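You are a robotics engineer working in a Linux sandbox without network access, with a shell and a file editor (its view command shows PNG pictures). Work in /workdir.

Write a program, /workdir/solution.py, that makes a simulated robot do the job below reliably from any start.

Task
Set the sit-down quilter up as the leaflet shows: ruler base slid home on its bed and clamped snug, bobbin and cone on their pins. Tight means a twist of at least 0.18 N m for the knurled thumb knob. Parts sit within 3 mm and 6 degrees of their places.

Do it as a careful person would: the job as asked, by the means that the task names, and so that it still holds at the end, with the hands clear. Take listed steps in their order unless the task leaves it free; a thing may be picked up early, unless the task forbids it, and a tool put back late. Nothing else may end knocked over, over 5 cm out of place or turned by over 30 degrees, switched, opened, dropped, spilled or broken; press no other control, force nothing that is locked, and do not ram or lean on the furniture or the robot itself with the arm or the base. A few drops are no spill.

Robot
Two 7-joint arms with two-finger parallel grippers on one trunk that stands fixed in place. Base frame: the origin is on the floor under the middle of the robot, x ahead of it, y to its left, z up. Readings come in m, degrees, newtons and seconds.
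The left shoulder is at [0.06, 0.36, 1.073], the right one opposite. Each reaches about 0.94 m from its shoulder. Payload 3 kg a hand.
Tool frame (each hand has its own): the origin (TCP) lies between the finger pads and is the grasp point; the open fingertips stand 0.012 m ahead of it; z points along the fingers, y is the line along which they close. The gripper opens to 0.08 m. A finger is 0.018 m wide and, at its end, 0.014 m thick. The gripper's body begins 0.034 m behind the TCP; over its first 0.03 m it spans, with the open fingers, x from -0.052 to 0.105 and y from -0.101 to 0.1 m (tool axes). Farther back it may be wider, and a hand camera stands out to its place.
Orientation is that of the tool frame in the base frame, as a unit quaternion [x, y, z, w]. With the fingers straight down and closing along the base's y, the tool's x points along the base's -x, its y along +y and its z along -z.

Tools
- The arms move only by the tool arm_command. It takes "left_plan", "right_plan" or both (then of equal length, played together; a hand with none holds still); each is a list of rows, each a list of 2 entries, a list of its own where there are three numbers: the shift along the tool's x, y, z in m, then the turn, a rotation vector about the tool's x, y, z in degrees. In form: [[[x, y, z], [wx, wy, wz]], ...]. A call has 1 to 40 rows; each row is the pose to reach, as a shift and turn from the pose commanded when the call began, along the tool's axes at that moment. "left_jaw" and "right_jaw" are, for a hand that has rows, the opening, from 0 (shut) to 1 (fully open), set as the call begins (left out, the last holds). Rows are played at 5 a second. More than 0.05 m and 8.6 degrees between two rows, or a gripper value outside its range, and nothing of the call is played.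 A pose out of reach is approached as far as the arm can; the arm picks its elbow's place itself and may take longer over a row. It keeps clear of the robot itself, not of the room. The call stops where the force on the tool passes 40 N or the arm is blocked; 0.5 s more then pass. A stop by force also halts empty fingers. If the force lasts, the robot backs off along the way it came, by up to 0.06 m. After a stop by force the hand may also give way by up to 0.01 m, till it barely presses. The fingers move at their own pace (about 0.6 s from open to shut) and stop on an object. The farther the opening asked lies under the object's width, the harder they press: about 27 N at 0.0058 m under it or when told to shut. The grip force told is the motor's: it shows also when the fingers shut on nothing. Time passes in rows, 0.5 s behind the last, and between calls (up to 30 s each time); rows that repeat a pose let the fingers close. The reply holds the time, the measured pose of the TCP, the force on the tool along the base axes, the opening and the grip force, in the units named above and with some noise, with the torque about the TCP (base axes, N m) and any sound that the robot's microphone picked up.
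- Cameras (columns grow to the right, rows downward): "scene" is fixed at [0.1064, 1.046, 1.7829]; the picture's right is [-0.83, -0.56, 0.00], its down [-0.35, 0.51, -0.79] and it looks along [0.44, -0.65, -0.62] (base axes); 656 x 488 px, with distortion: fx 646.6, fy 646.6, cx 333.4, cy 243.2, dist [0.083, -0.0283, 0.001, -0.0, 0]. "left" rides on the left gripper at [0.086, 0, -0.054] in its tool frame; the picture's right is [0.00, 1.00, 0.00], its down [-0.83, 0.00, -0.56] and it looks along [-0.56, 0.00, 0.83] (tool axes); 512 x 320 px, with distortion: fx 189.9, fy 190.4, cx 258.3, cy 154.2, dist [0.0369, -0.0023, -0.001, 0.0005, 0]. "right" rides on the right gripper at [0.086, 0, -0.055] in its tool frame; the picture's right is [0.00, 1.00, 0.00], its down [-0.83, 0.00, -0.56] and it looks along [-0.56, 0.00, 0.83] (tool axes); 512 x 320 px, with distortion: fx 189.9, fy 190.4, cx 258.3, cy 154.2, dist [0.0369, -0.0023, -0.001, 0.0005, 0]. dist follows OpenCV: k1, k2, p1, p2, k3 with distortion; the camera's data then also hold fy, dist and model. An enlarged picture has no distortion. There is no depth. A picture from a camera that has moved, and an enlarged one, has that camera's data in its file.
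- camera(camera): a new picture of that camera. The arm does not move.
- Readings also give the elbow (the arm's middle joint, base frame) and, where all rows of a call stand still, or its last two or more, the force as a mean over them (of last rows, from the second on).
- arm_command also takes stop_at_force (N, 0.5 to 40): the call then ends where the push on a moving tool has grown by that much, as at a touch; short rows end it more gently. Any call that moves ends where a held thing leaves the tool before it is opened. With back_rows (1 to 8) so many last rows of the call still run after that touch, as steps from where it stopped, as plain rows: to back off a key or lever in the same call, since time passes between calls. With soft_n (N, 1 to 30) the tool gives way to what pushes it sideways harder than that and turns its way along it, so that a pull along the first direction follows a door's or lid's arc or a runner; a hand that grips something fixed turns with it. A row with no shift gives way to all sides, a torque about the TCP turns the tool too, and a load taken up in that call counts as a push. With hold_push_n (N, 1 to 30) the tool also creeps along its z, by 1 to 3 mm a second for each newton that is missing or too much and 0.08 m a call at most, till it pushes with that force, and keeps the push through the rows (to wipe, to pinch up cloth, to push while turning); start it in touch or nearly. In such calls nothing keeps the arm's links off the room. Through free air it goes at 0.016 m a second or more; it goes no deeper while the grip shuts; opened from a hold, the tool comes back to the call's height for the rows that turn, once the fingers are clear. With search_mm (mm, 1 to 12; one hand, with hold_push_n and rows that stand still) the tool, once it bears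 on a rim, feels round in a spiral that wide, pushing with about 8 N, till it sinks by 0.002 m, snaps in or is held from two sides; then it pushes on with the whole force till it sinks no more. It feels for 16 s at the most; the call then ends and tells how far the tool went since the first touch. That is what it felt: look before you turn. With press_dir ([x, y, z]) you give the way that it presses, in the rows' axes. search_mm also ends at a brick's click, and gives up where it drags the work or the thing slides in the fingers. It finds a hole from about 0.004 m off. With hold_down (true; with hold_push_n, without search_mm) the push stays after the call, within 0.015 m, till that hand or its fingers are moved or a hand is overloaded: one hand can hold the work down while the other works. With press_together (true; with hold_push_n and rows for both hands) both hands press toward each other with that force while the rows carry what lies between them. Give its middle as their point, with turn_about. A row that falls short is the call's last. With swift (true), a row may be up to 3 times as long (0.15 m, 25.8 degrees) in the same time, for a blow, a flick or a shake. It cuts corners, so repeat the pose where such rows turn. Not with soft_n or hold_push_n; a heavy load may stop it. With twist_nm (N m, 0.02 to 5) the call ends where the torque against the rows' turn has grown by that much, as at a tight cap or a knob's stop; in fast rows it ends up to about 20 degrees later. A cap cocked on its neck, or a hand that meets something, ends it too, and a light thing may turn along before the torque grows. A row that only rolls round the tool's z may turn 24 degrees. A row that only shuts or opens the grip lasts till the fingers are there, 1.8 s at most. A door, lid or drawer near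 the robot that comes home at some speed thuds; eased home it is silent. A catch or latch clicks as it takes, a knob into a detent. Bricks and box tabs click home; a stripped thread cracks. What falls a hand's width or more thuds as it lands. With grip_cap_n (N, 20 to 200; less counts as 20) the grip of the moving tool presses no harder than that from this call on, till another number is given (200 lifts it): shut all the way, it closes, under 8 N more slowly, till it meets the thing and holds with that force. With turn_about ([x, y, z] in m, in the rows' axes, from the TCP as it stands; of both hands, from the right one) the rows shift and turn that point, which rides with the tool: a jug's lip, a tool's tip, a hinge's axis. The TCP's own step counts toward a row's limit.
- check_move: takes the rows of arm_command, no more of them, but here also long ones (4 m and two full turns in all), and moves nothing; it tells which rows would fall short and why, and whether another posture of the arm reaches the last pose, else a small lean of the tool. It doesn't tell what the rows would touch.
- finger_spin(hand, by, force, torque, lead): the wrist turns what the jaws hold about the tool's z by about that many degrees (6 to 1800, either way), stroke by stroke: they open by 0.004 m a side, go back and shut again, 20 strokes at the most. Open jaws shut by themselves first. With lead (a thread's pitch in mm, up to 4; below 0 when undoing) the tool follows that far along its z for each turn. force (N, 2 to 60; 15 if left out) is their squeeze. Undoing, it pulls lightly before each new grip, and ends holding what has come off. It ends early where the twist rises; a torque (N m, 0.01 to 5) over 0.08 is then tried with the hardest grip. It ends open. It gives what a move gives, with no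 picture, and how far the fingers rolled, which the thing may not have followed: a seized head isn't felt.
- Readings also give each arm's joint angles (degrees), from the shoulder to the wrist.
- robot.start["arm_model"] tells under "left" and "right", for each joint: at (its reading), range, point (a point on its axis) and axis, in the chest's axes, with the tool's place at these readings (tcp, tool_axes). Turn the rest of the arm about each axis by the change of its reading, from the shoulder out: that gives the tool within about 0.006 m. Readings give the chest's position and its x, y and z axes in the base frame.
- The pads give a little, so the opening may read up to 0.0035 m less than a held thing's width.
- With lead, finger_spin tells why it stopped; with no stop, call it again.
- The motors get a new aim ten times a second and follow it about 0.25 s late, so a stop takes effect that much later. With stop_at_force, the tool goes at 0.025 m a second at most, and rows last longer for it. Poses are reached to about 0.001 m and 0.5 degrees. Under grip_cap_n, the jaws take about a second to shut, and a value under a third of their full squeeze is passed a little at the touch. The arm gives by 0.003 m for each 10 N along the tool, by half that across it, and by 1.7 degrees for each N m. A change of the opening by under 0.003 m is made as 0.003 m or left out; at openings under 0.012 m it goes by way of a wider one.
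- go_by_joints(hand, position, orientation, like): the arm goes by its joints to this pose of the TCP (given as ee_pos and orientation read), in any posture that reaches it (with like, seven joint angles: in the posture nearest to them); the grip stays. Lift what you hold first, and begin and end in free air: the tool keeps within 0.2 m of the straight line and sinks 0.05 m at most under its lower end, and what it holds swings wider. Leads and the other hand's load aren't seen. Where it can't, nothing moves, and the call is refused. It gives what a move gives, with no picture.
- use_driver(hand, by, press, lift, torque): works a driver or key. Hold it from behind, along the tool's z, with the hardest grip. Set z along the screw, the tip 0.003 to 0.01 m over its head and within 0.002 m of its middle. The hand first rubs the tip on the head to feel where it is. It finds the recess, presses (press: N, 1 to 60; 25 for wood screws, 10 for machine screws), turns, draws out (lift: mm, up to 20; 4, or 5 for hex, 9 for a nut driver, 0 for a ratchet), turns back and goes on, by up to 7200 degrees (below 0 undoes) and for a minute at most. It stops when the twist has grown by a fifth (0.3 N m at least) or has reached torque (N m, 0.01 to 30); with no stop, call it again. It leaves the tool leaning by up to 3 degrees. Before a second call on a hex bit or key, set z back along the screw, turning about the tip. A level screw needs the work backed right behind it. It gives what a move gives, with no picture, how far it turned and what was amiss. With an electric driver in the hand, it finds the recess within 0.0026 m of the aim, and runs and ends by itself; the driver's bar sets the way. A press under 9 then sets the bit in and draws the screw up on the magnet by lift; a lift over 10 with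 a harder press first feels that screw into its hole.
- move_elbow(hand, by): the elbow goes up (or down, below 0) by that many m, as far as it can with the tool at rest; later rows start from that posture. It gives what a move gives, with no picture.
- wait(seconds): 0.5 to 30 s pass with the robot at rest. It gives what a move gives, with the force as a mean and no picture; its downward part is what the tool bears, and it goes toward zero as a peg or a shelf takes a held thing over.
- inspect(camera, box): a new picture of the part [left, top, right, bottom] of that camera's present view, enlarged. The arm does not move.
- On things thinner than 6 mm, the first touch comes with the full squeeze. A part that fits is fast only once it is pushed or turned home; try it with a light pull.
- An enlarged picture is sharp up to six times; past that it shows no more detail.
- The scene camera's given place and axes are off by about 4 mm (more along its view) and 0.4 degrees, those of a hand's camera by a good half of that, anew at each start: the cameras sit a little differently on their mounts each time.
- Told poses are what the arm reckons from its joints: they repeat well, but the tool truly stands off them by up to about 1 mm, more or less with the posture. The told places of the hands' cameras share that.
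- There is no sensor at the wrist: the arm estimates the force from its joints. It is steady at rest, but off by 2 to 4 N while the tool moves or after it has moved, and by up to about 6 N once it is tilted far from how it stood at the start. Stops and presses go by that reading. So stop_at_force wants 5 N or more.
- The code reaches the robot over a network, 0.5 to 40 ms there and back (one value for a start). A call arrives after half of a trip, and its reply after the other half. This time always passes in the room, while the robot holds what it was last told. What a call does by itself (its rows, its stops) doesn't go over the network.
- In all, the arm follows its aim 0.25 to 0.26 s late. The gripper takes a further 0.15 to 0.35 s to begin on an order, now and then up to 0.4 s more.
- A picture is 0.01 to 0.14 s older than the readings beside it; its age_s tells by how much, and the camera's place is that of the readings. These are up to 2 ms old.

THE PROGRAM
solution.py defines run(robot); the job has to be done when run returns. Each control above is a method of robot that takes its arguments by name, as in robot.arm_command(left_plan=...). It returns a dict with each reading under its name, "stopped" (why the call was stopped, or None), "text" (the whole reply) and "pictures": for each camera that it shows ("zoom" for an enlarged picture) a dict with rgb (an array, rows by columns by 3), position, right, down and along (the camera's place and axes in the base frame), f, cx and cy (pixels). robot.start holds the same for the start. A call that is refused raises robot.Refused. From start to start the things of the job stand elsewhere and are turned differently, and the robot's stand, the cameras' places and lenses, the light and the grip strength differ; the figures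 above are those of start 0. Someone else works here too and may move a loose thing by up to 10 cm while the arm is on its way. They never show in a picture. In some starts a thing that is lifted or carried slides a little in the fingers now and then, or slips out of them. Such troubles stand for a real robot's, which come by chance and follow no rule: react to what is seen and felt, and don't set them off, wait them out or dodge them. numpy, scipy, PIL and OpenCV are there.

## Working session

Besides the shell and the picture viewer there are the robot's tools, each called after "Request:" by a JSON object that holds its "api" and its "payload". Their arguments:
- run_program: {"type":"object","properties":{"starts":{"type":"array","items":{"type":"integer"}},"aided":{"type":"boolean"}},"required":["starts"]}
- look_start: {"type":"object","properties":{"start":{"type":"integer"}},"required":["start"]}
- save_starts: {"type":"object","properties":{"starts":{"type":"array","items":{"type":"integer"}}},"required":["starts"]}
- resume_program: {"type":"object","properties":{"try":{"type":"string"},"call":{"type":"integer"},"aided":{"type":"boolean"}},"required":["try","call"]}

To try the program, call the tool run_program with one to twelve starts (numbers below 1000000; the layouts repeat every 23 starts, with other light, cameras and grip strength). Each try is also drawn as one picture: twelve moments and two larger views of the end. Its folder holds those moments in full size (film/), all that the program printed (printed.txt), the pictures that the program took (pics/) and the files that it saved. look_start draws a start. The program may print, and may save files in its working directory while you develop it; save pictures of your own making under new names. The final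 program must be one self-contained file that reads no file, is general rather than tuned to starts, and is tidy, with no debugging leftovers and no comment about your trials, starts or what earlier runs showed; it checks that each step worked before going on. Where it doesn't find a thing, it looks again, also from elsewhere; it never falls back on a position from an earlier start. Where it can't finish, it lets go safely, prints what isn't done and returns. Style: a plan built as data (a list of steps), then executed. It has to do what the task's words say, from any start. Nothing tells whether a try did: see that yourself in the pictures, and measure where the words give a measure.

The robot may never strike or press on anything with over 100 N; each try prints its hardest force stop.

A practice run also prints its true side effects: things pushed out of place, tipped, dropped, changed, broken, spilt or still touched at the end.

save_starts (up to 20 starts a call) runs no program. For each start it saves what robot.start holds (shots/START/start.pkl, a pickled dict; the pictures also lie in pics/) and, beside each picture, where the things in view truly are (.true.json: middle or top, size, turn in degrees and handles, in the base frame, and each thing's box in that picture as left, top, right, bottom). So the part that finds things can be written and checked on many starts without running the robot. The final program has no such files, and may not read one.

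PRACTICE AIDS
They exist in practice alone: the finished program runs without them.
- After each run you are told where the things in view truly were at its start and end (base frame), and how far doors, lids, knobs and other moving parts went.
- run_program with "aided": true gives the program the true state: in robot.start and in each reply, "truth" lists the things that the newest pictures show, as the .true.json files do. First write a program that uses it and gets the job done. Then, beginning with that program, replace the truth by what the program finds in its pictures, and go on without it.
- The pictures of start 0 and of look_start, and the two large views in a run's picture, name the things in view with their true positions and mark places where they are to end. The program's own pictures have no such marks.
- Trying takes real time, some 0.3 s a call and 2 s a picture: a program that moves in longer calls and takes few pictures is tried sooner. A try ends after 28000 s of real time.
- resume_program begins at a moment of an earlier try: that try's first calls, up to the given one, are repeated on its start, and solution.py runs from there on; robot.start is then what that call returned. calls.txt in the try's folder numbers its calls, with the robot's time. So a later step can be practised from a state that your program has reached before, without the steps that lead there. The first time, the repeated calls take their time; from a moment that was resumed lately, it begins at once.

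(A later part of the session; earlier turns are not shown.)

```bash
cd /workdir/dev; mkdir -p bak5; cp [a-k]_*.py bak5/; wc -l [a-k]_*.py; cat h_handle.py
```

```text
   108 a_geom.py
   126 b_kin.py
   341 c_vis.py
   148 d_model.py
   449 e_move.py
    96 f_find.py
   183 g_bench.py
   389 h_handle.py
   149 i_base.py
   210 j_clamp.py
   187 k_job.py
  2386 total


# ---------------------------------------------------------------- taking and setting down

class Grip:
    """Where the tool stands in a part's frame, how wide the part is there and how little the grip is liked."""

    def __init__(self, pose, width, cost=0.0):
        self.pose, self.width, self.cost = pose, width, cost
        self.opening = max(width + 0.011, 0.03)


def from_above(width, tips, tilt, at=(0, 0), yaw=0, cost=0.0):
    """A grip whose fingertips go down to the given height; a positive tilt raises the camera."""
    tool = turn(Z, yaw) @ DOWN @ turn(Y, tilt)
    anchor = apply(tool, (-0.006 * np.sin(np.radians(2 * tilt)), 0, 0.012))
    lowest = apply(tool, [(x, 0, 0.012) for x in (-0.009, 0.009)])[:, 2].min()
    return Grip(moved(tool, (at[0] - anchor[0], at[1] - anchor[1], tips - lowest)), width, cost + abs(tilt) / 200)


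def across(width, height, tilt, short=0.003, cost=0.0):
    """A grip on a turned part at a height of its axis, with the TCP short of the axis."""
    return Grip(shift(z=height) @ DOWN @ turn(Y, tilt) @ shift(z=-short), width, cost)


class Goal:
    """A pose for a part.

    lead is the way back from it to where its approach begins, near names the things that it is fitted to,
    and twist is how far it must be possible to turn it there about its axis.
    """

    def __init__(self, pose, lead=0.015 * Z, near=(), twist=0, cost=0.0):
        self.pose, self.lead, self.near, self.twist, self.cost = pose, lead, near, twist, cost

    def path(self, pose, grip):
        at = pose @ grip.pose
        twisted = [pose @ turn(Z, k * self.twist) @ grip.pose for k in (-1, 1, 0) if self.twist]
        return [moved(at, self.lead), at, *twisted, at @ shift(z=-0.04)]


TILTS = (0, 15, -15, 30, -28, 45, -45, 60)
CARRY_GRIPS = {
    BOBBIN: [from_above(0.025, 0.0012, tilt) for tilt in TILTS + (66,)],
    WASHER: [from_above(0.0218, 0.0008, tilt) for tilt in TILTS + (66,)],
    KNOB: [from_above(0.015, KNOB_HEAD + 0.008, tilt) for tilt in TILTS] + [
        across(0.015, 0.037, 70, 0.002), across(0.028, 0.01, 90), across(0.028, 0.01, -90)],
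    CONE: [from_above(0.0216, 0.0885, tilt) for tilt in TILTS] + [
        across(0.041, 0.06, tilt, cost=0.5) for tilt in (65, 90, -65, -90)],
    JAW: [from_above(0.052, 0.0012 - JAW_THICK, tilt, (0, y), yaw, abs(y) * 5)
          for tilt in TILTS[:6] for yaw in (90, -90) for y in (0, -0.02, 0.02)]}
CARRY_GRIPS[JAW] += [Grip(side @ from_above(0.052, 0.001 - JAW_THICK, tilt, (0, 0.018), 90).pose, 0.052, 0.3)
                     for side in (np.eye(4), JAW_FLIP) for tilt in (45, 52)]
FINGERS_DOWN = [from_above(0, 0, tilt).pose for tilt in (0, 25, -28, 40, 48, 54, 58)]
Move = collections.namedtuple("Move", "cost hand grip postures pick put")


def spins(part, pose):
    """The poses in which a part looks the same."""
    if not part.turned:
        return [pose]
    return [pose @ twin @ turn(Z, yaw) for twin in UPRIGHT + part.twins for yaw in range(0, 360, 15)]


class Handler(Bench):
    """Picks parts up, keeps track of how they sit in the fingers, and sets them down."""

    def roomy(self, paths, cost, *surroundings):
        """Those of the paths that leave the hand room, as (cost, path)."""
        rooms = self.room.hand_room([path[1] for path in paths], *surroundings)
        kept = np.flatnonzero(rooms > 0.003)
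        if len(kept):
            rooms[kept] = self.room.hand_room([along(paths[i]) for i in kept], *surroundings).min(1)
        return [(cost + max(1 - room / 0.014, 0), path) for path, room in zip(paths, rooms) if room > 0.003]

    def pick_paths(self, part, grip):
        """Ways in, along the fingers or from straight above, each with the lift that follows."""
        found, floor = [], underside(part, self.poses[part])
        for upright in (0, 1):
            paths = []
            for pose in spins(part, self.poses[part]):
                at = pose @ grip.pose
                back = Z if upright else -at[:3, 2]
                paths.append([moved(at, 0.07 * back), at, moved(at, 0.016 * Z)])
            found += self.roomy(paths, 0.15 * upright, grip.opening, (part.name,), floor, ("risers",))
        return found

    def put_paths(self, part, grip, goals):
        found = []
        for goal in goals:
            paths = [goal.path(pose, grip) for pose in spins(part, goal.pose)]
            floor = underside(part, goal.pose) if goal.lead[2] > 0.01 else TABLE
            found += self.roomy(paths, goal.cost, grip.width + 0.012, (part.name,), floor, goal.near)
        return found

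    def rating(self, hand, path):
        """How well a hand can follow a path; kept in mind until something is moved."""
        key = hand, np.array([self.poses[BASE], *path]).tobytes()
        if key not in self.ratings:
            self.ratings[key] = hand.posture_for(path)[0]
        return self.ratings[key]

    def plan(self, part, grips, goals, hands=None):
        """The cheapest move that brings a part to one of the goals, or None."""
        queue, tolls, moves, tries = [], {}, [], 0
        for grip in grips:
            picks = self.pick_paths(part, grip)
            puts = self.put_paths(part, grip, goals) if picks else []
            for hand in (hands or self.hands) if puts else ():
                costs, turns = [], []
                for paths in (picks, puts):
                    costs.append(vec(*(cost + abs(path[1][1, 3] - hand.kin.shoulder[1, 3]) / 4 for cost, path in paths)))
                    turns.append(np.array([path[1][:3, :3].ravel() for _, path in paths]))
                turning = np.arccos(np.clip((turns[0] @ turns[1].T - 1) / 2, -1, 1))
                totals = (grip.cost + np.add.outer(*costs) + turning / 5).ravel().tolist()
                for cost, ((_, pick), (_, put)) in zip(totals, itertools.product(picks, puts)):
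                    queue.append((cost, len(queue), 0, hand, grip, pick, put))
        heapq.heapify(queue)
        while queue and tries < (6 if moves else 16):
            cost, number, checked, hand, grip, pick, put = heapq.heappop(queue)
            if moves and cost + 0.7 * apart(pick[1], put[1])[0] + 0.15 > moves[0].cost:
                break
            if checked < 2:
                path = (pick, put)[checked]
                if (hand, id(path)) not in tolls:
                    tolls[hand, id(path)] = 1 - self.rating(hand, path)
                if tolls[hand, id(path)] < 0.8:
                    heapq.heappush(queue, (cost + tolls[hand, id(path)], number, checked + 1, hand, grip, pick, put))
                continue
            tries += 1
            load = apply(inv(grip.pose), part.corners)
            for toll, way in self.room.ways(pick[-1], put[0], grip.width, load, (part.name,)):
                postures = hand.postures_along(way[1:], put, pick)
                if postures is not None:
                    moves = sorted(moves + [Move(cost + toll, hand, grip, postures, pick, put)], key=lambda m: m.cost)
                    break
        if moves: print("plan", part.name, moves[0].hand.side, round(moves[0].cost, 2), tries, np.round([moves[0].pick[1][:3, 2], moves[0].put[1][:3, 2]], 2).tolist())  # dev
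        return moves[0] if moves else None

    def close_in(self, hand, part, grip, lead):
        """Approaches a part while watching it; tells whether it still lies where it was seen."""
        views = []
        for share_of_way in (1, 0.45):
            pose = self.poses[part]
            if views:
                hand.go(moved(pose @ grip.pose, share_of_way * lead), step=0.02)
            views.append(hand.look(part.centre(pose), 1.3 * part.radius + 0.012))
            pose, share = fit(part.features, pose, views, level(0.006, 0.001, 4), 0.006, self.hiders(part.name))
            certainty = evidence(part.features, pose, views[-1:], 0.0015, self.hiders(part.name))
            print("  close", part.name, round(share, 2), round(certainty, 2), pose[:3, 3] - self.poses[part][:3, 3])  # dev
            if share < (0.35 if part in self.doubted and certainty > 0.35 else 0.52):
                self.doubted.add(part)
                return False
            upright = part.turned and abs(pose[2, 2]) > 0.9
            self.note(part, frame(self.poses[part][:3, :3], pose[:3, 3]) if upright else pose)
        return True

    def look_again(self, hand, part):
        self.forget(part)
        if not self.search(part, [hand.look(part.centre(self.poses[part]), part.radius + 0.11)], hand):
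            self.find(part)

    def bring(self, part, move):
        """Picks a part up and carries it to where its approach begins; if it is gone, finds it again and says no."""
        _, hand, grip, postures, pick, put = move
        self.note(part, pick[1] @ inv(grip.pose))
        self.stand_by(hand.other)
        hand.travel(pick, grip.opening, postures[0])
        if self.close_in(hand, part, grip, pick[0][:3, 3] - pick[1][:3, 3]) and self.grasp(hand, part, grip):
            hand.go(moved(hand.aim, pick[2][:3, 3] - pick[1][:3, 3]), step=0.008)
            self.check_hold(hand)
            hand.carry(put)
            self.check_hold(hand)
            return True
        hand.go(pick[0], opening=grip.opening)
        self.look_again(hand, part)
        return False

    def relocate(self, part, grips, goals, hands=None):
        """Sets a part down at one of the goals; tells whether a hand could."""
        for _ in range(4):
            move = self.plan(part, grips, goals, hands)
            if not move:
                return False
            if self.bring(part, move):
                pose = move.put[1] @ inv(move.grip.pose)
                self.put_down(move.hand, pose)
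                if part is BASE:
                    move.hand.go(moved(move.hand.aim, 0.11 * Z))
                if part is BASE or not self.seen_at(move.hand, part, pose):
                    self.look_again(move.hand, part)
                return True
        raise Trouble(f"the {part.name} could not be gripped")

    def within_grasp(self, part, count=1):
        """Whether the part can easily be picked up where it lies, in so many ways."""
        ways = (path for grip in CARRY_GRIPS[part] for cost, path in self.pick_paths(part, grip)
                if any(self.rating(hand, path) > 0.25 + cost / 4 for hand in self.hands))
        return len(list(itertools.islice(ways, count))) == count

    def pinches(self, part):
        """Tool poses that take a flat, round part by no more than its upper rim."""
        pose = self.poses[part]
        if part not in (BOBBIN, WASHER) or abs(pose[2, 2]) < 0.99:
            return []
        top = part.blocks[0].at(pose).top
        heights = {max(top - depth, underside(part, pose) + 0.001) for depth in (0.007, 0.004)}
        return [shift(*part.centre(pose)[:2], height) @ turn(Z, yaw) @ turn(X, roll) @ tool
                for height in heights for roll in (0, -4, 4) for tool in FINGERS_DOWN for yaw in range(0, 360, 4)]

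    def pushes(self, part, heading):
        """Tool poses with the shut fingers just behind a part that is to be pushed along a heading."""
        pose, way = self.poses[part], turn(Z, heading)[:3, 0]
        blocks, bottom = [block.at(pose) for block in part.blocks], underside(part, pose)
        top = min(max(block.top for block in blocks), bottom + 0.03)
        tools = np.array([shift(*part.centre(pose)[:2], height) @ turn(Z, heading + side + askew) @ tool
                          for height in {bottom + 0.0015, max(top - 0.0035, bottom + 0.0015), (bottom + top) / 2}
                          for side in (0, 90, 180, 270) for askew in (0, -7, 7, -14, 14) for tool in FINGERS_DOWN])
        fingers, backs = np.array([ball for ball in hand_balls(0) if ball[2] > -0.03]), np.arange(0, 0.08, 0.002)
        balls = placed(tools, fingers) - backs[:, None, None, None] * way
        gaps = (np.min([block.distance(balls) for block in blocks], 0) - fingers[:, 3]).min(-1).T
        return [moved(tool, -(backs[gap < 0.003].max() + 0.002) * way) for tool, gap in zip(tools, gaps) if gap.min() < 0]

    def reachable(self, part, tools, opening):
        """The roomiest of some tool poses at a part that a hand can take, as (hand, tool pose)."""
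        if not tools:
            return []
        rooms = self.room.hand_room(tools, opening, (part.name,), underside(part, self.poses[part]))
        ranked = np.argsort(-np.minimum(rooms, 0.014), kind="stable")[:np.sum(rooms > 0.002)]
        takes = ((hand, tools[index]) for index in ranked for hand in self.hands
                 if len(hand.kin.solutions(tools[index], 15.0)) and hand.posture_for([tools[index]])[0] > 0.2)
        return list(itertools.islice(takes, 12))

    def shoves(self, part):
        """Ways along the table that nothing bars, short ones first, as (heading, shift, the pose that it leads to)."""
        pose, flat = self.poses[part], levelled(part, self.poses[part])
        for length, heading in itertools.product((0.04, 0.08, 0.12, 0.16, 0.2), range(0, 360, 15)):
            way = length * turn(Z, heading)[:3, 0]
            track = part.centre(pose) + np.linspace(0, 1, 20)[:, None, None] * way
            room = self.room.clearance(track, part.radius, (part.name, "table"), track[0, 0, 2])
            end = moved(flat, way + (TABLE - underside(part, flat)) * Z)
            rolls = part.turned and abs(pose[2, 2]) < 0.4 and abs(pose[:3, 2] @ way) < 0.7 * length
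            if (room.min() >= min(room[0] - 0.001, 0.004) and track[-1, 0, 0] > self.room.table_front + 0.05 and not rolls
                    and self.room.clearance(apply(end, part.corners), 0, (part.name, "table")) > 0.005):
                yield heading, way, end

    def shove_path(self, part):
        """A hand, a grip and a path to draw or push a part along to where it is easily picked up, or None."""
        pose, width = self.poses[part], CARRY_GRIPS[part][0].width
        pinches, pushes = self.reachable(part, self.pinches(part), width + 0.011), {}
        for grip_width in (width, 0)[not pinches:]:
            for heading, way, end in self.shoves(part):
                if not grip_width and heading not in pushes:
                    pushes[heading] = self.reachable(part, self.pushes(part, heading), 0)
                options, opening = [], grip_width and width + 0.011
                for hand, at in pinches if grip_width else pushes[heading]:
                    for back in (-at[:3, 2], Z, unit(way) + 0.3 * Z)[:2 + bool(grip_width)]:
                        path = [moved(at, 0.06 * back), at, moved(at, way), moved(at, way) @ shift(z=-0.04)]
                        room = self.room.hand_room(along(along(path)), opening, (part.name,), underside(part, pose)).min()
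                        if room > 0.002 and len(options) < 8 and (
                                grip_width or self.room.hand_room(along(along(path[:2])), 0, (), underside(part, pose)).min() > 0.001):
                            options.append((min(room / 0.012, hand.posture_for(path)[0]), hand, path))
                rating, hand, path = max(options, key=by_score, default=(0, None, None))
                self.note(part, end)
                helps = rating > 0.15 and self.within_grasp(part, 6)
                self.note(part, pose)
                if helps:
                    print("drag", part.name, hand.side, "pinch" if grip_width else "push", round(rating, 2), np.round(way, 2), np.round(path[1][:3, 1:3].T, 2).tolist())  # dev
                    return hand, Grip(inv(pose) @ path[1], grip_width), path
        return None

    def shove(self, part):
        """Draws or pushes a part to where it is easily picked up; tells whether a hand could try."""
        found = self.shove_path(part)
        if not found:
            return False
        hand, grip, path = found
        (start, at, end, _), opening = path, grip.width and grip.opening
        self.stand_by(hand.other)
        hand.travel(path, opening)
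        if self.close_in(hand, part, grip, start[:3, 3] - at[:3, 3]):
            at_part, way = self.poses[part] @ grip.pose, end[:3, 3] - at[:3, 3]
            if self.grasp(hand, part, grip) if grip.width else not hand.slide(at_part, step=0.005, stop_at_force=8):
                hand.slide(moved(at_part, way), step=0.005, stop_at_force=15)
                self.poses[part], hand.part = hand.aim @ inv(grip.pose), None
                hand.fingers(opening)
                start = moved(hand.aim, -0.002 * unit(way)) @ shift(z=-0.04)
        hand.go(start, step=0.012)
        self.look_again(hand, part)
        return True

    def grasp(self, hand, part, grip):
        goal = self.poses[part] @ grip.pose
        if hand.slide(goal, step=0.008, stop_at_force=12):
            return False
        hand.settle(goal)
        hand.fingers(0)
        if not -0.004 < hand.gap - grip.width < 0.0015:
            hand.fingers(grip.opening)
            return False
        seat = inv(hand.pose) @ self.poses[part]
        hand.part, hand.width, hand.trail = part, hand.gap, []
        hand.seat = moved(seat, Y * (inv(grip.pose)[1, 3] - seat[1, 3]))
        self.forget(part)
        return True

    def check_hold(self, hand):
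        """Looks at how the part sits between the fingers and takes note of any slip."""
        part, pose = hand.part, hand.load
        if not hand.holding:
            raise Trouble(f"the {part.name} has left the fingers")
        if part is BASE:
            return
        view = hand.look(part.centre(pose), 1.3 * part.radius + 0.008)
        features, tool = part.features + part.marks, hand.pose
        kept, share = fit(features, pose, [view], vec(0.0002, 0.0002, 0.0002, 0.2, 0.2, 0.2), 0.001, about=tool)
        slid, slid_share = fit(features, pose, [view], vec(0.002, 0.0003, 0.002, 0.5, 4, 0.5), 0.005, about=tool)
        print("  hold", part.name, *[f"{s:.2f} {np.round((apply(inv(tool), part.centre(p)) - part.centre(hand.seat)) * 1000, 1)} {np.round(rotation_to(hand.seat, inv(tool) @ p) @ hand.seat[:3, :3].T, 1)}" for s, p in ((share, kept), (slid_share, slid))])  # dev
        hand.seat = inv(tool) @ (slid if slid_share > share + 0.15 else kept)

    def sight(self, hand, features, pose, points, *skip):
        """The pose of something as the hand, in its present posture, sees it from both sides and past what it holds."""
        start, views, points = hand.aim, [], apply(pose, points)
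        hiders = self.hiders(*skip)
        for side in (-1, 1):
            for aside, back in ((0.05, 0.015), (0.035, 0.03), (0.03, 0.06), (0.03, 0.09), (0.015, 0.01), (0.02, 0.12), (0, 0)):
                station = start @ shift(0, side * aside, -back)
                load = [block.at(station @ hand.seat) for block in hand.part.blocks] if hand.part else []
                eye = apply(station, hand.mount[:3, 3])
                if not any(block.hides(eye, points).any() for block in load + hiders) and hand.just_ahead([station], 0.15, 0.015):
                    hand.go(station, step=0.02)
                    views.append(hand.look(points.mean(0), 0.022 + norm(points[0] - points[-1]) / 2))
                    views[-1].hiders += load
                    hand.go(start, step=0.02)
                    break
        seen, share = pinpoint(features, pose, views, hiders)
        print("  sight", len(views), round(share, 2), np.round((apply(seen @ inv(pose), points[0]) - points[0]) * 1000, 1), np.round(rotation_to(pose, seen), 2))  # dev
        return seen if share > 0.45 else pose

    def release(self, hand, pose):
        """Lets go of the held part at a pose and draws the hand back."""
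        hand.fingers(hand.width + 0.012)
        self.note(hand.part, pose)
        hand.part = None
        hand.slide(hand.aim @ shift(z=-0.04), step=0.012)

    def put_down(self, hand, pose):
        """Lowers the held part on to its support and lets it go."""
        goal = pose @ inv(hand.seat)
        if not hand.slide(moved(goal, 0.007 * Z), step=0.006, stop_at_force=18):
            hand.slide(moved(goal, -0.001 * Z), step=0.002, stop_at_force=15 if hand.part is BASE else 8)
        self.release(hand, pose)

    def seen_at(self, hand, part, pose):
        """Whether a part is seen at a pose, from where the hand stands or from the front."""
        point, hiders = part.centre(pose), self.hiders(part.name)
        eyes = [point + self.machine[:3, :3] @ (-0.13, y, z) for z in (0.1, 0.16) for y in (0, 0.06, -0.06)]
        for again in (False, True):
            if not again or self.face(hand, point, eyes):
                view = hand.look(point, 1.3 * part.radius + 0.012)
                seen, share = fit(part.features, pose, [view], level(0.002, 0.001, 4, 4), 0.005, hiders)
                certainty = evidence(part.features, seen, [view], 0.0015, hiders)
                print("  confirm", part.name, round(share, 2), round(certainty, 2), np.round((part.centre(seen) - point) * 1000, 1), np.round(rotation_to(pose, seen), 1))  # dev
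                if min(share, certainty) > 0.3 and norm(part.centre(seen) - point) < 0.006:
                    return True
        return False

    def confirm(self, hand, part, pose):
        if not self.seen_at(hand, part, pose):
            self.forget(part)
            raise Trouble(f"the {part.name} is not seen in its place")

    def recover(self):
        """Empties the hands after a mishap: what they still hold goes back the way it came."""
        for hand in self.hands:
            if hand.holding:
                while hand.trail:
                    *rest, joints = hand.trail
                    hand.hop_along([joints])
                    hand.trail = rest
                self.put_down(hand, self.poses[hand.part])
            lost, hand.part = hand.part, None
            if lost:
                self.poses[lost] = shift(*lost.centre(hand.load)[:2], TABLE) @ lost.stances[0][0]
                hand.fingers(hand.width + 0.012)
            back = hand.aim @ shift(z=-0.04)
            here, there = self.room.hand_room([hand.aim, back], hand.gap)
            if there > min(here, 0.01) and (lost or here < 0.01):
                hand.slide(back, step=0.01, stop_at_force=15)
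```

```bash
cd /workdir/dev; cat e_move.py; cat t84.py; cat mk.sh; cat z7.py
```

```text
# ---------------------------------------------------------------- moving

NOMINAL_MOUNT = aimed((0.0856, 0, -0.0547), vec(-0.5624, 0, 0.8269), Y)
PADS = Lines([line for s in (-1, 1) for line in (
    [(0.0087, s * 0.04932, -0.0041), (0.0087, s * 0.04932, 0.0059), (0, s, 0)],
    [(0.006, s * 0.04782, -0.0059), (-0.008, s * 0.04782, -0.0059), (0, s, 0)],
    [(0.0077, s * 0.041, 0.0103), (0.0077, s * 0.0475, 0.0103), (0, 0, 1)],
    [(-0.0089, s * 0.042, -0.0052), (-0.0089, s * 0.0475, -0.0052), (0, 0, -1)])], dark)
CAMERA = Block((0.02, -0.022, -0.1), (0.112, 0.022, -0.04))
WIDE_OPEN = 0.08
TURNINGS = (0, 1), (0, 0), (1, 1)  # a carried thing turns all along its way, at the start or at the end


class Trouble(Exception):
    """A step did not work out."""


class Room:
    """The blocks that the arms must keep clear of, by the name of their thing."""

    def __init__(self):
        self.things = {"stand": [Block((-0.3, -0.6, 0), (0.21, 0.6, TABLE))]
                       + [post(0.09, TABLE, 0.9, shift(0.05, y)) for y in (-0.36, 0.36)],
                       "table": [Block((0.45, -2, TABLE - 0.04), (1.3, 2, TABLE))]}
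        self.table_front, self.detours = None, []

    def blocks(self, skip=(), above=0.0):
        return [block for name, blocks in self.things.items() if name not in skip
                for block in blocks if block.top > above]

    def clearance(self, centres, radii, skip=(), above=0.0):
        """The least distance of balls (..., k, 3) from the things."""
        least, blocks, columns = np.ones(centres.shape[:-1]), self.blocks(skip, above), centres.reshape(-1, 3).T.copy()
        low, high = np.reshape([block.bounds for block in blocks], (-1, 2, 3)).transpose(1, 0, 2)
        gaps = norm(np.maximum(np.maximum(low - columns.max(1), columns.min(1) - high), 0), axis=1)
        for block in itertools.compress(blocks, gaps < np.max(radii) + 0.05):
            least = np.minimum(least, block.distance(centres))
        return (least - radii).min(-1)

    def hand_room(self, poses, opening, skip=(), floor=0.0, near=()):
        """A hand's clearance; its fingers may come close to a floor of the given height and to the things named near."""
        balls = hand_balls(opening)
        body, fingers = balls[balls[:, 2] < -0.03], balls[balls[:, 2] >= -0.03]
        least = np.minimum(self.clearance(placed(poses, body), body[:, 3], skip),
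                           self.clearance(placed(poses, fingers), fingers[:, 3], skip + near, floor + 0.001))
        corners = np.array([(x, y, 0.012) for x in (-0.009, 0.009) for y in (-opening / 2 - 0.014, opening / 2 + 0.014)])
        return np.where(placed(poses, corners)[..., 2].min(-1) > floor, least, -1)

    def ways(self, a, b, opening, load, skip):
        """A few clear ways for a hand with a load, as (cost, poses). Low and short ones come first."""
        def room(poses):
            return np.minimum(self.hand_room(poses, opening, skip), self.clearance(placed(poses, load), 0, skip))

        def clear(poses):
            return np.all(room(poses) >= needed(np.array(poses)[:, :3, 3]))

        needed, count = allowance([a[:3, 3], b[:3, 3]], room([a, b]), 0.1, 0.013), 0
        starts = [a] + [a @ shift(z=-back) for back in (0.04, 0.08) if a[2, 2] > -0.9]
        queue, shapes = [], {}
        for back, start in enumerate(starts):
            tracks = [np.array([start[:3, 3], *detour, b[:3, 3]]) * (1, 1, 0)
                      for detour in [[]] + self.detours + [detour[::-1] for detour in self.detours]]
            lengths = [norm(np.diff(track, axis=0), axis=1).sum() for track in tracks]
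            for (track, length), turning, long_way in itertools.product(zip(tracks, lengths), TURNINGS, (False, True)):
                if length < lengths[0] + 0.45:
                    cost = 0.7 * length + 0.1 * (turning != (0, 1)) + 0.3 * long_way + 0.25 * back
                    queue.append((cost, 0.0, len(queue), start, (track, turning, long_way)))
        heapq.heapify(queue)
        while queue and count < 5:
            cost, rise, number, start, style = heapq.heappop(queue)
            if not rise:
                shapes[number] = np.array(swept(start, b, *style))
            across = shift(z=min(start[2, 3], b[2, 3]) + rise) @ shapes[number]
            more = 0.015 + 0.2 * rise
            if clear(across[::3]):
                way = [a, start][start is a:] + [*between(start, across[0], 0.06, 90)[:-1], *across,
                                                 *between(across[-1], b, 0.06, 90)]
                if clear(along(way)):
                    yield cost, way
                    count, more = count + 1, more + 0.05
            if rise + more < 0.35:
                heapq.heappush(queue, (cost + 4 * more, rise + more, number, start, style))

    def supports(self, spot, skip, within):
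        """The heights of the low, flat tops under a spot or within a distance of it."""
        return sorted({round(block.top, 4) for block in self.blocks(skip, TABLE - 0.001)
                       if block.top < TABLE + 0.02 and block.distance(vec(*spot[:2], block.top - 0.003)) < within})


def allowance(ends, rooms, growth, ample):
    """The clearance that is asked for on a way: ample, but near its ends little more than there is at them."""
    return lambda places: np.minimum(ample, (0.85 * rooms - 0.002 + growth * norm(places[:, None] - ends, axis=-1)).min(1))


def along(path):
    """The poses of a path, and two more between each pair of them."""
    return [path[0]] + [moved(a @ turn(rotation_to(a, b), k), k * (b[:3, 3] - a[:3, 3]))
                        for a, b in zip(path, path[1:]) for k in (1 / 3, 2 / 3, 1)]


def placed(poses, balls):
    """The centres (..., k, 3) of balls that ride on each of the poses."""
    poses = np.asarray(poses)
    return balls[:, :3] @ np.swapaxes(poses[..., :3, :3], -1, -2) + poses[..., None, :3, 3]


class Hand:
    """One arm with its gripper and camera."""

    def __init__(self, robot, side, room, readings):
        self.robot, self.side, self.room, self.readings = robot, side, room, readings
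        self.kin = Kinematics(robot.start, side)
        self.lens = robot.start["pictures"][side]
        self.mount = NOMINAL_MOUNT
        self.bias = (camera_pose(self.lens) @ inv(NOMINAL_MOUNT))[:3, 3] - self.pose[:3, 3]
        self.aim = self.pose
        self.part, self.seat, self.width, self.trail = None, None, None, []
        self.other = None
        self.random = np.random.default_rng(0)

    # Readings

    def read(self, name):
        return np.array(self.readings[f"{self.side}_{name}"], float)

    @property
    def pose(self):
        return frame(Rotation.from_quat(self.read("orientation")).as_matrix(), self.read("ee_pos"))

    @property
    def joints(self):
        return self.read("joint angles")

    @property
    def gap(self):
        return float(self.read("finger_gap"))

    @property
    def load(self):
        """The pose of the part that the hand holds."""
        return self.pose @ self.seat

    @property
    def holding(self):
        return self.part is not None and self.gap > self.width - 0.004

    def call(self, control, **arguments):
        try:
            reply = getattr(self.robot, control)(**arguments)
        except self.robot.Refused as refusal:
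            raise Trouble(f"{control} was refused: {refusal}") from refusal
        self.readings.update(reply)
        return reply

    # Looking

    def look(self, point, radius):
        """An enlarged view of the surroundings of a point."""
        local = apply(inv(self.pose @ self.mount), point)
        middle = self.lens["f"] * local[:2] / max(local[2], 0.02) + (self.lens["cx"], self.lens["cy"])
        size = vec(*self.lens["rgb"].shape[1::-1])
        half = np.clip(self.lens["f"] * radius / max(local[2], 0.02) / size[1], 1 / 12, 0.499) * size
        middle = np.clip(middle, half, size - 1 - half)
        return self.picture(np.r_[middle - half, middle + half])

    def picture(self, box):
        picture = self.call("inspect", camera=self.side, box=[int(round(edge)) for edge in box])["pictures"]["zoom"]
        tool = moved(camera_pose(picture) @ inv(NOMINAL_MOUNT), -self.bias)
        view = View(picture, tool @ self.mount, [block.at(tool) for block in self.finger_blocks()])
        view.tool = tool
        return view

    def panorama(self):
        """The camera's whole view, and the two halves of what lies ahead of the fingers."""
        wide, high = self.lens["rgb"].shape[1::-1]
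        return [self.picture(vec(*box) * (wide, high, wide, high))
                for box in ((0, 0, 0.998, 0.997), (0.06, 0.06, 0.56, 0.56), (0.45, 0.06, 0.95, 0.56))]

    def finger_blocks(self):
        y = self.gap / 2
        return [Block((-0.05, -0.102, -0.1), (0.021, 0.102, -0.033))] + [
            Block((-wide, s * (y + inner), back), (wide, s * (y + outer), front))
            for s in (-1, 1) for wide, inner, outer, back, front in
            ((0.0098, -0.001, 0.0155, -0.008, 0.0115), (0.0112, 0.005, 0.027, -0.035, -0.006))]

    def calibrate(self):
        """Finds how the camera sits on its mount, from the open fingers' pads."""
        views = [self.look(apply(self.pose, (0, s * 0.046, 0.001)), 0.018) for s in (-1, 1)]
        tool = views[0].tool
        _, seen = scan([PADS], views, [tool], grid(*[(-0.0078, 0.0078, 0.0006)] * 3), 0.0005)
        about_camera = Lines([[*apply(inv(NOMINAL_MOUNT), line[:2]), line[2] @ NOMINAL_MOUNT[:3, :3]]
                              for line in PADS.lines], dark)
        for view in views:
            view.hiders = []
        seen, share = fit([about_camera], seen @ NOMINAL_MOUNT, views, level(0.002, 0.002, 0.1, 0.1), 0.0008)
        if share > 0.6:
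            self.mount = NOMINAL_MOUNT @ inv(seen) @ tool @ NOMINAL_MOUNT
        return share > 0.6

    # Straight moves

    def send(self, poses, opening=None, **options):
        """Plays poses as rows; tells why the call was stopped, if it was."""
        options[f"{self.side}_plan"] = [[apply(inv(self.aim), pose[:3, 3]).tolist(), rotation_to(self.aim, pose).tolist()]
                                        for pose in poses]
        if opening is not None:
            options[f"{self.side}_jaw"] = float(np.clip(opening / WIDE_OPEN, 0, 1))
        stopped = self.call("arm_command", **options)["stopped"]
        distance, degrees = apart(self.pose, poses[-1])
        followed = not stopped and distance < 0.004 and degrees < 2 and not {"hold_push_n", "soft_n"} & set(options)
        self.aim = poses[-1] if followed else self.pose
        return stopped

    def slide(self, *goals, step=0.03, degrees=7.0, rest=2, opening=None, **options):
        """Goes straight through the goals; tells why it stopped short, if it did."""
        poses = [pose for a, b in zip((self.aim,) + goals, goals) for pose in between(a, b, step, degrees)]
        poses += poses[-1:] * rest
        for first in range(0, len(poses), 40):
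            stopped = self.send(poses[first:first + 40], opening if first == 0 else None, **options)
            if stopped:
                return stopped
        return None

    def go(self, *goals, **options):
        """Goes straight through free air to the last goal."""
        stopped = self.slide(*goals, **options)
        if stopped or apart(self.pose, goals[-1])[0] > 0.006:
            raise Trouble(f"the {self.side} hand did not get through ({stopped or 'out of reach'})")

    def settle(self, goal):
        """Takes out what is left between the tool and the goal."""
        for _ in range(3):
            miss = goal[:3, 3] - self.pose[:3, 3]
            if norm(miss) < 0.0006:
                break
            self.send([moved(self.aim, 0.6 * miss)] * 3)
        self.aim = goal

    def fingers(self, opening):
        self.send([self.aim] * 6, opening)

    # Planning

    def body(self, joints):
        """Balls of the arm and a few round the hand, as centres and radii."""
        tool = self.kin.tool(joints)
        rough = np.array([(0, -0.06, -0.06, 0.06), (0, 0.06, -0.06, 0.06), (0.07, 0, -0.06, 0.04), (0, 0, -0.13, 0.06)])
        return np.concatenate([self.kin.balls(joints), placed(tool, rough)], 1), np.r_[ARM_BALLS[:, 4], rough[:, 3]]

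    def arm_room(self, joints, with_other=True):
        """The clearance of the links from the room, of the hand from its shoulder, and between the arms."""
        centres, radii = self.body(joints)
        least = self.room.clearance(centres[:, 3:len(ARM_BALLS)], radii[3:len(ARM_BALLS)])
        own = norm(centres[:, 9:, None] - np.concatenate(
            [centres[:, :2], np.tile(self.kin.shoulder[:3, 3], (len(centres), 1, 1))], 1)[:, None], axis=-1)
        least = np.minimum(least, (own - radii[9:, None] - 0.09).min((1, 2)))
        if with_other:
            others, other_radii = self.other.body(self.other.joints)
            gaps = norm(centres[:, :, None] - others[0], axis=-1) - radii[:, None] - other_radii
            least = np.minimum(least, gaps.min((1, 2)) - 0.03)
        return least

    def rate(self, starts, path, with_other=False):
        """How well (1 is ample, 0 is not at all) the path can be followed from each starting posture."""
        poses = [path[0]] + [pose for a, b in zip(path, path[1:]) for pose in between(a, b, 0.03, 8)]
        passed = self.kin.follow(starts, poses)
        flat = passed.reshape(-1, 7)
        good = np.minimum(self.kin.margin(flat) / 15, self.arm_room(flat, with_other) / 0.03)
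        good = good.reshape(passed.shape[:2]).min(1)
        jump = np.abs(np.diff(passed, axis=1, prepend=passed[:, :1])).max((1, 2))
        missed = norm(self.kin.tool(passed[:, -1])[:, :3, 3] - path[-1][:3, 3], axis=1) > 0.002
        return np.where(missed, -1, np.minimum(np.minimum(good, 2 - jump / 15), 1))

    def posture_for(self, path, with_other=False):
        """The best starting posture for a path, as (rating, joints)."""
        starts = self.kin.solutions(path[0], 4.0)
        if len(starts):
            starts = starts[self.arm_room(starts, with_other) > 0]
        if not len(starts):
            return -1.0, None
        rating = self.rate(starts, path, with_other)
        best = np.argmax(rating - norm(starts - self.joints, axis=1) / 1200)
        return rating[best], starts[best]

    def best_pose(self, options):
        """Of some (pose, cost), the one that leaves most room to hand and arm, or None."""
        rooms = self.room.hand_room([pose for pose, _ in options], WIDE_OPEN)
        costs = [cost + apart(self.pose, pose)[1] / 1500 for pose, cost in options]
        bounds = np.minimum(rooms / 0.04, 1) - costs - (rooms < 0.012)
        best = 0.2, None
        for index in np.argsort(-bounds)[:24]:
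            if bounds[index] > best[0] + 0.05:
                value = min(bounds[index], self.posture_for([options[index][0]], True)[0] - costs[index])
                best = max(best, (value, options[index][0]), key=by_score)
        return best[1]

    def free(self, a, b, needed):
        """Whether the straight way in joint space keeps the needed clearance."""
        joints = np.linspace(a, b, int(np.abs(b - a).max() / 3) + 2)
        return all(np.all(self.transit_room(some) >= needed(some)) for some in (joints[[len(joints) // 2]], joints[::5], joints))

    def transit_room(self, joints):
        tool = self.kin.tool(joints)
        least = np.minimum(self.arm_room(joints), self.room.hand_room(tool, self.gap))
        if self.part:
            load = placed(tool @ self.seat, self.part.corners)
            least = np.minimum(least, self.room.clearance(load, 0))
            x, _, z = load.mean(-2).T
            least = np.min([least, x - self.room.table_front + 0.04, TABLE + 0.5 - z], 0)
        return least

    def raised(self, joints, needed):
        """Postures (with how far they lead) that draw the tool back and up, clear of everything."""
        pose, found = self.kin.tool(joints)[0], [(0.0, joints)]
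        for back, up in itertools.product((0 * X, -0.07 * pose[:3, 2], -0.06 * X, -0.14 * X), (0.02, 0.08, 0.15, 0.25, 0.35)):
            lifted = self.kin.follow(joints, between(pose, moved(pose, back + up * Z), 0.05, 8))[0, -1]
            if self.kin.margin(lifted)[0] > 3 and self.free(joints, lifted, needed):
                found.append((norm(back) + up, lifted))
        return found

    def route(self, goal):
        """Postures that lead clear of everything to the goal posture: directly, or up, across and down."""
        start = self.joints
        for growth, ample in ((0.0004, 0.03), (0.0001, 0.015)):
            needed = allowance([start, goal], self.transit_room(np.array([start, goal])), growth, ample)
            if self.free(start, goal, needed):
                return [start, goal]
            exits = [self.raised(end, needed) for end in (start, goal)]
            for (_, a), (_, b) in sorted(itertools.product(*exits), key=lambda pair: pair[0][0] ** 2 + pair[1][0] ** 2)[:150]:
                if self.free(a, b, needed):
                    return [start, a, b, goal]
            way = self.roundabout([[[end, joints] for _, joints in found] for end, found in zip((start, goal), exits)], needed)
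            if way:
                return way
        raise Trouble(f"the {self.side} arm finds no clear way")

    def roundabout(self, trees, needed):
        """A clear way between the roots of two trees of postures, grown at random toward each other, or None."""
        start, goal = (tree[0][0] for tree in trees)
        for turn_number in range(1000):
            spread = 25 + turn_number / 4
            target = np.clip(start + self.random.random() * (goal - start) + spread * self.random.normal(size=7),
                             self.kin.low + 8, self.kin.high - 8)
            grown, facing = trees[turn_number % 2], trees[1 - turn_number % 2]
            branch = min(grown, key=lambda way: norm(way[-1] - target))
            target = branch[-1] + (target - branch[-1]) * min(1, 45 / norm(target - branch[-1]))
            if not self.free(branch[-1], target, needed):
                continue
            grown.append(branch + [target])
            meeting = min(facing, key=lambda way: norm(way[-1] - target))
            if self.free(target, meeting[-1], needed):
                way = (grown[-1] + meeting[::-1])[::1 if turn_number % 2 == 0 else -1]
                short = [way.pop(0)]
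                while way:
                    last = next((i for i in range(len(way) - 1, 0, -1) if self.free(short[-1], way[i], needed)), 0)
                    short.append(way[last])
                    way = way[last + 1:]
                return short
        return None

    def hop(self, joints):
        pose = self.kin.tool(joints)[0]
        self.trail += [self.joints, joints]
        stopped = self.call("go_by_joints", hand=self.side, position=pose[:3, 3].tolist(),
                            orientation=Rotation.from_matrix(pose[:3, :3]).as_quat().tolist(),
                            like=joints.tolist())["stopped"]
        self.aim = pose if not stopped and apart(self.pose, pose)[0] < 0.004 else self.pose
        if stopped:
            raise Trouble(f"the {self.side} arm was stopped on its way ({stopped})")

    def swing(self, goal):
        """Goes by the joints to a posture, in hops that are short enough to keep to the checked way."""
        way = self.route(goal)
        for a, b in zip(way, way[1:]):
            for joints in np.linspace(a, b, int(np.ceil(np.abs(b - a).max() / 40)) + 1)[1:]:
                self.hop(joints)

    def postures_along(self, way, then, before=None):
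        """Postures that keep the tool on a way and can then follow a path, or None.

        They begin at the present posture or, to plan ahead, at any from which the path before can be followed.
        """
        def toll(good, weight):
            return weight * (1 - good) ** 2 + 1000 * (good < 0.12)

        ways, costs = self.joints[None, None], np.zeros(1)
        if before:
            starts = self.kin.solutions(before[0], 4.0)
            if not len(starts):
                return None
            ways = np.stack([starts, self.kin.follow(starts, along(before))[:, -1]], 1)
            costs = toll(self.rate(starts, before), 40)
        for pose in way:
            joints = self.kin.solutions(pose, 2.5)
            if not len(joints) or costs.min() > 1000:
                return None
            good = np.minimum(np.minimum(self.kin.margin(joints) / 15, self.arm_room(joints, not before) / 0.03), 1)
            steps = norm(joints[:, None] - ways[:, -1], axis=-1)
            totals = costs + (steps / 30) ** 3 + 1000 * (steps > 75)
            ways = np.concatenate([ways[totals.argmin(1)], joints[:, None]], 1)
            costs = totals.min(1) + toll(good, 10)
        costs += toll(self.rate(ways[:, -1], then), 40)
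        return ways[costs.argmin()] if costs.min() < 1000 else None

    def hop_along(self, postures):
        """Goes through the postures; a hop that would sag is split in two."""
        for joints in postures:
            middle = (self.joints + joints) / 2
            a, sagging, b = self.kin.tool([self.joints, middle, joints])
            straight = frame(sagging[:3, :3], (a[:3, 3] + b[:3, 3]) / 2)
            if straight[2, 3] - sagging[2, 3] > 0.005:
                self.hop(self.kin.follow(middle, [straight])[0, -1])
            if np.abs(joints - self.joints).max() > 1:
                self.hop(joints)

    def carry(self, path):
        """Brings what the hand holds to the start of a path, low over the table if the arm can."""
        for _, way in self.room.ways(self.aim, path[0], self.gap, apply(self.seat, self.part.corners), ()):
            postures = self.postures_along(way[1:], path)
            if postures is not None:
                self.hop_along(postures)
                return self.go(path[0])
        return self.travel(path)

    def just_ahead(self, path, rating, least=0.0):
        """Whether a short, straight move leads to the path, in a posture that follows it well enough."""
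        distance, degrees = apart(self.pose, path[0])
        if distance > 0.2 or degrees > 30:
            return False
        passed = self.kin.follow(self.joints, between(self.pose, path[0], 0.02, 6))[0]
        room = self.transit_room(np.vstack([self.joints, passed]))
        return (room.min() >= min(0.03, 0.85 * min(room[0], max(room[-1], least)) - 0.002)
                and self.rate(self.joints, [self.pose] + path, True)[0] >= rating)

    def travel(self, path, opening=None, posture=None):
        """Brings the tool to the start of a path, in the given posture or in one that can follow all of it."""
        if opening is not None and opening < self.gap - 0.005:
            self.fingers(opening)
        if posture is None:
            rating, posture = self.posture_for(path, True)
            if rating <= 0:
                raise Trouble(f"the {self.side} arm cannot reach")
            if self.just_ahead(path, min(0.7, rating - 0.1)):
                posture = None
        if posture is not None:
            self.swing(posture)
        self.go(path[0], opening=opening)
import sys; args=sys.argv[1:]; src=open('sim.py').read(); exec(src[:src.index("if __name__")])
for key in args:
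    R,J=make(key); R.step=0
    for p in (CONE,KNOB): J.forget(p)
    t=time.time(); f=J.shove_path(BOBBIN); print(key,f and (f[0].side,np.round(J.poses[BOBBIN][:3,3]-f[2][1][:3,3],4)),'%.0fs'%(time.time()-t),flush=True)
#!/bin/bash
cd /workdir/dev; cat [a-z]_*.py "$@" logrob.py > ../solution.py; python3 -m py_compile ../solution.py
# forced drops (practice only)
_call=Hand.call; _grasp=Handler.grasp; DROPS=collections.Counter(); _rng=[]
def _g(s,hand,part,grip):
    ok=_grasp(s,hand,part,grip); hand.drop_at=None
    if not _rng: _rng.append(np.random.default_rng(int(abs(hand.robot.start['left_ee_pos'][0])*1e4)+SEED))
    if ok and _rng[0].random()<PDROP and DROPS[part.name]<1+(part is BASE) and sum(DROPS.values())<5: hand.drop_at=hand.readings['t']+_rng[0].uniform(1,14)
    return ok
def _c(s,control,**k):
    r=_call(s,control,**k)
    if getattr(s,'drop_at',None) and s.holding and control in('go_by_joints','arm_command') and r['t']>s.drop_at and not r['stopped']:
        s.drop_at=None; DROPS[s.part.name]+=1; rows=[[[0,0,0],[0,0,0]]]*5
        print('FORCED DROP',s.part.name,np.round(s.part.centre(s.load),3),'over',round(underside(s.part,s.load)-TABLE,3))
        _call(s,'arm_command',**{s.side+'_plan':rows,s.side+'_jaw':min(1,(s.width+0.012)/0.08)})
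        r=dict(_call(s,'arm_command',**{s.side+'_plan':rows*2,s.side+'_jaw':0.0}),stopped='forced drop')
    return r
Hand.call=_c; Handler.grasp=_g
SEED,PDROP=1,0.5
BUDGET=2000
```

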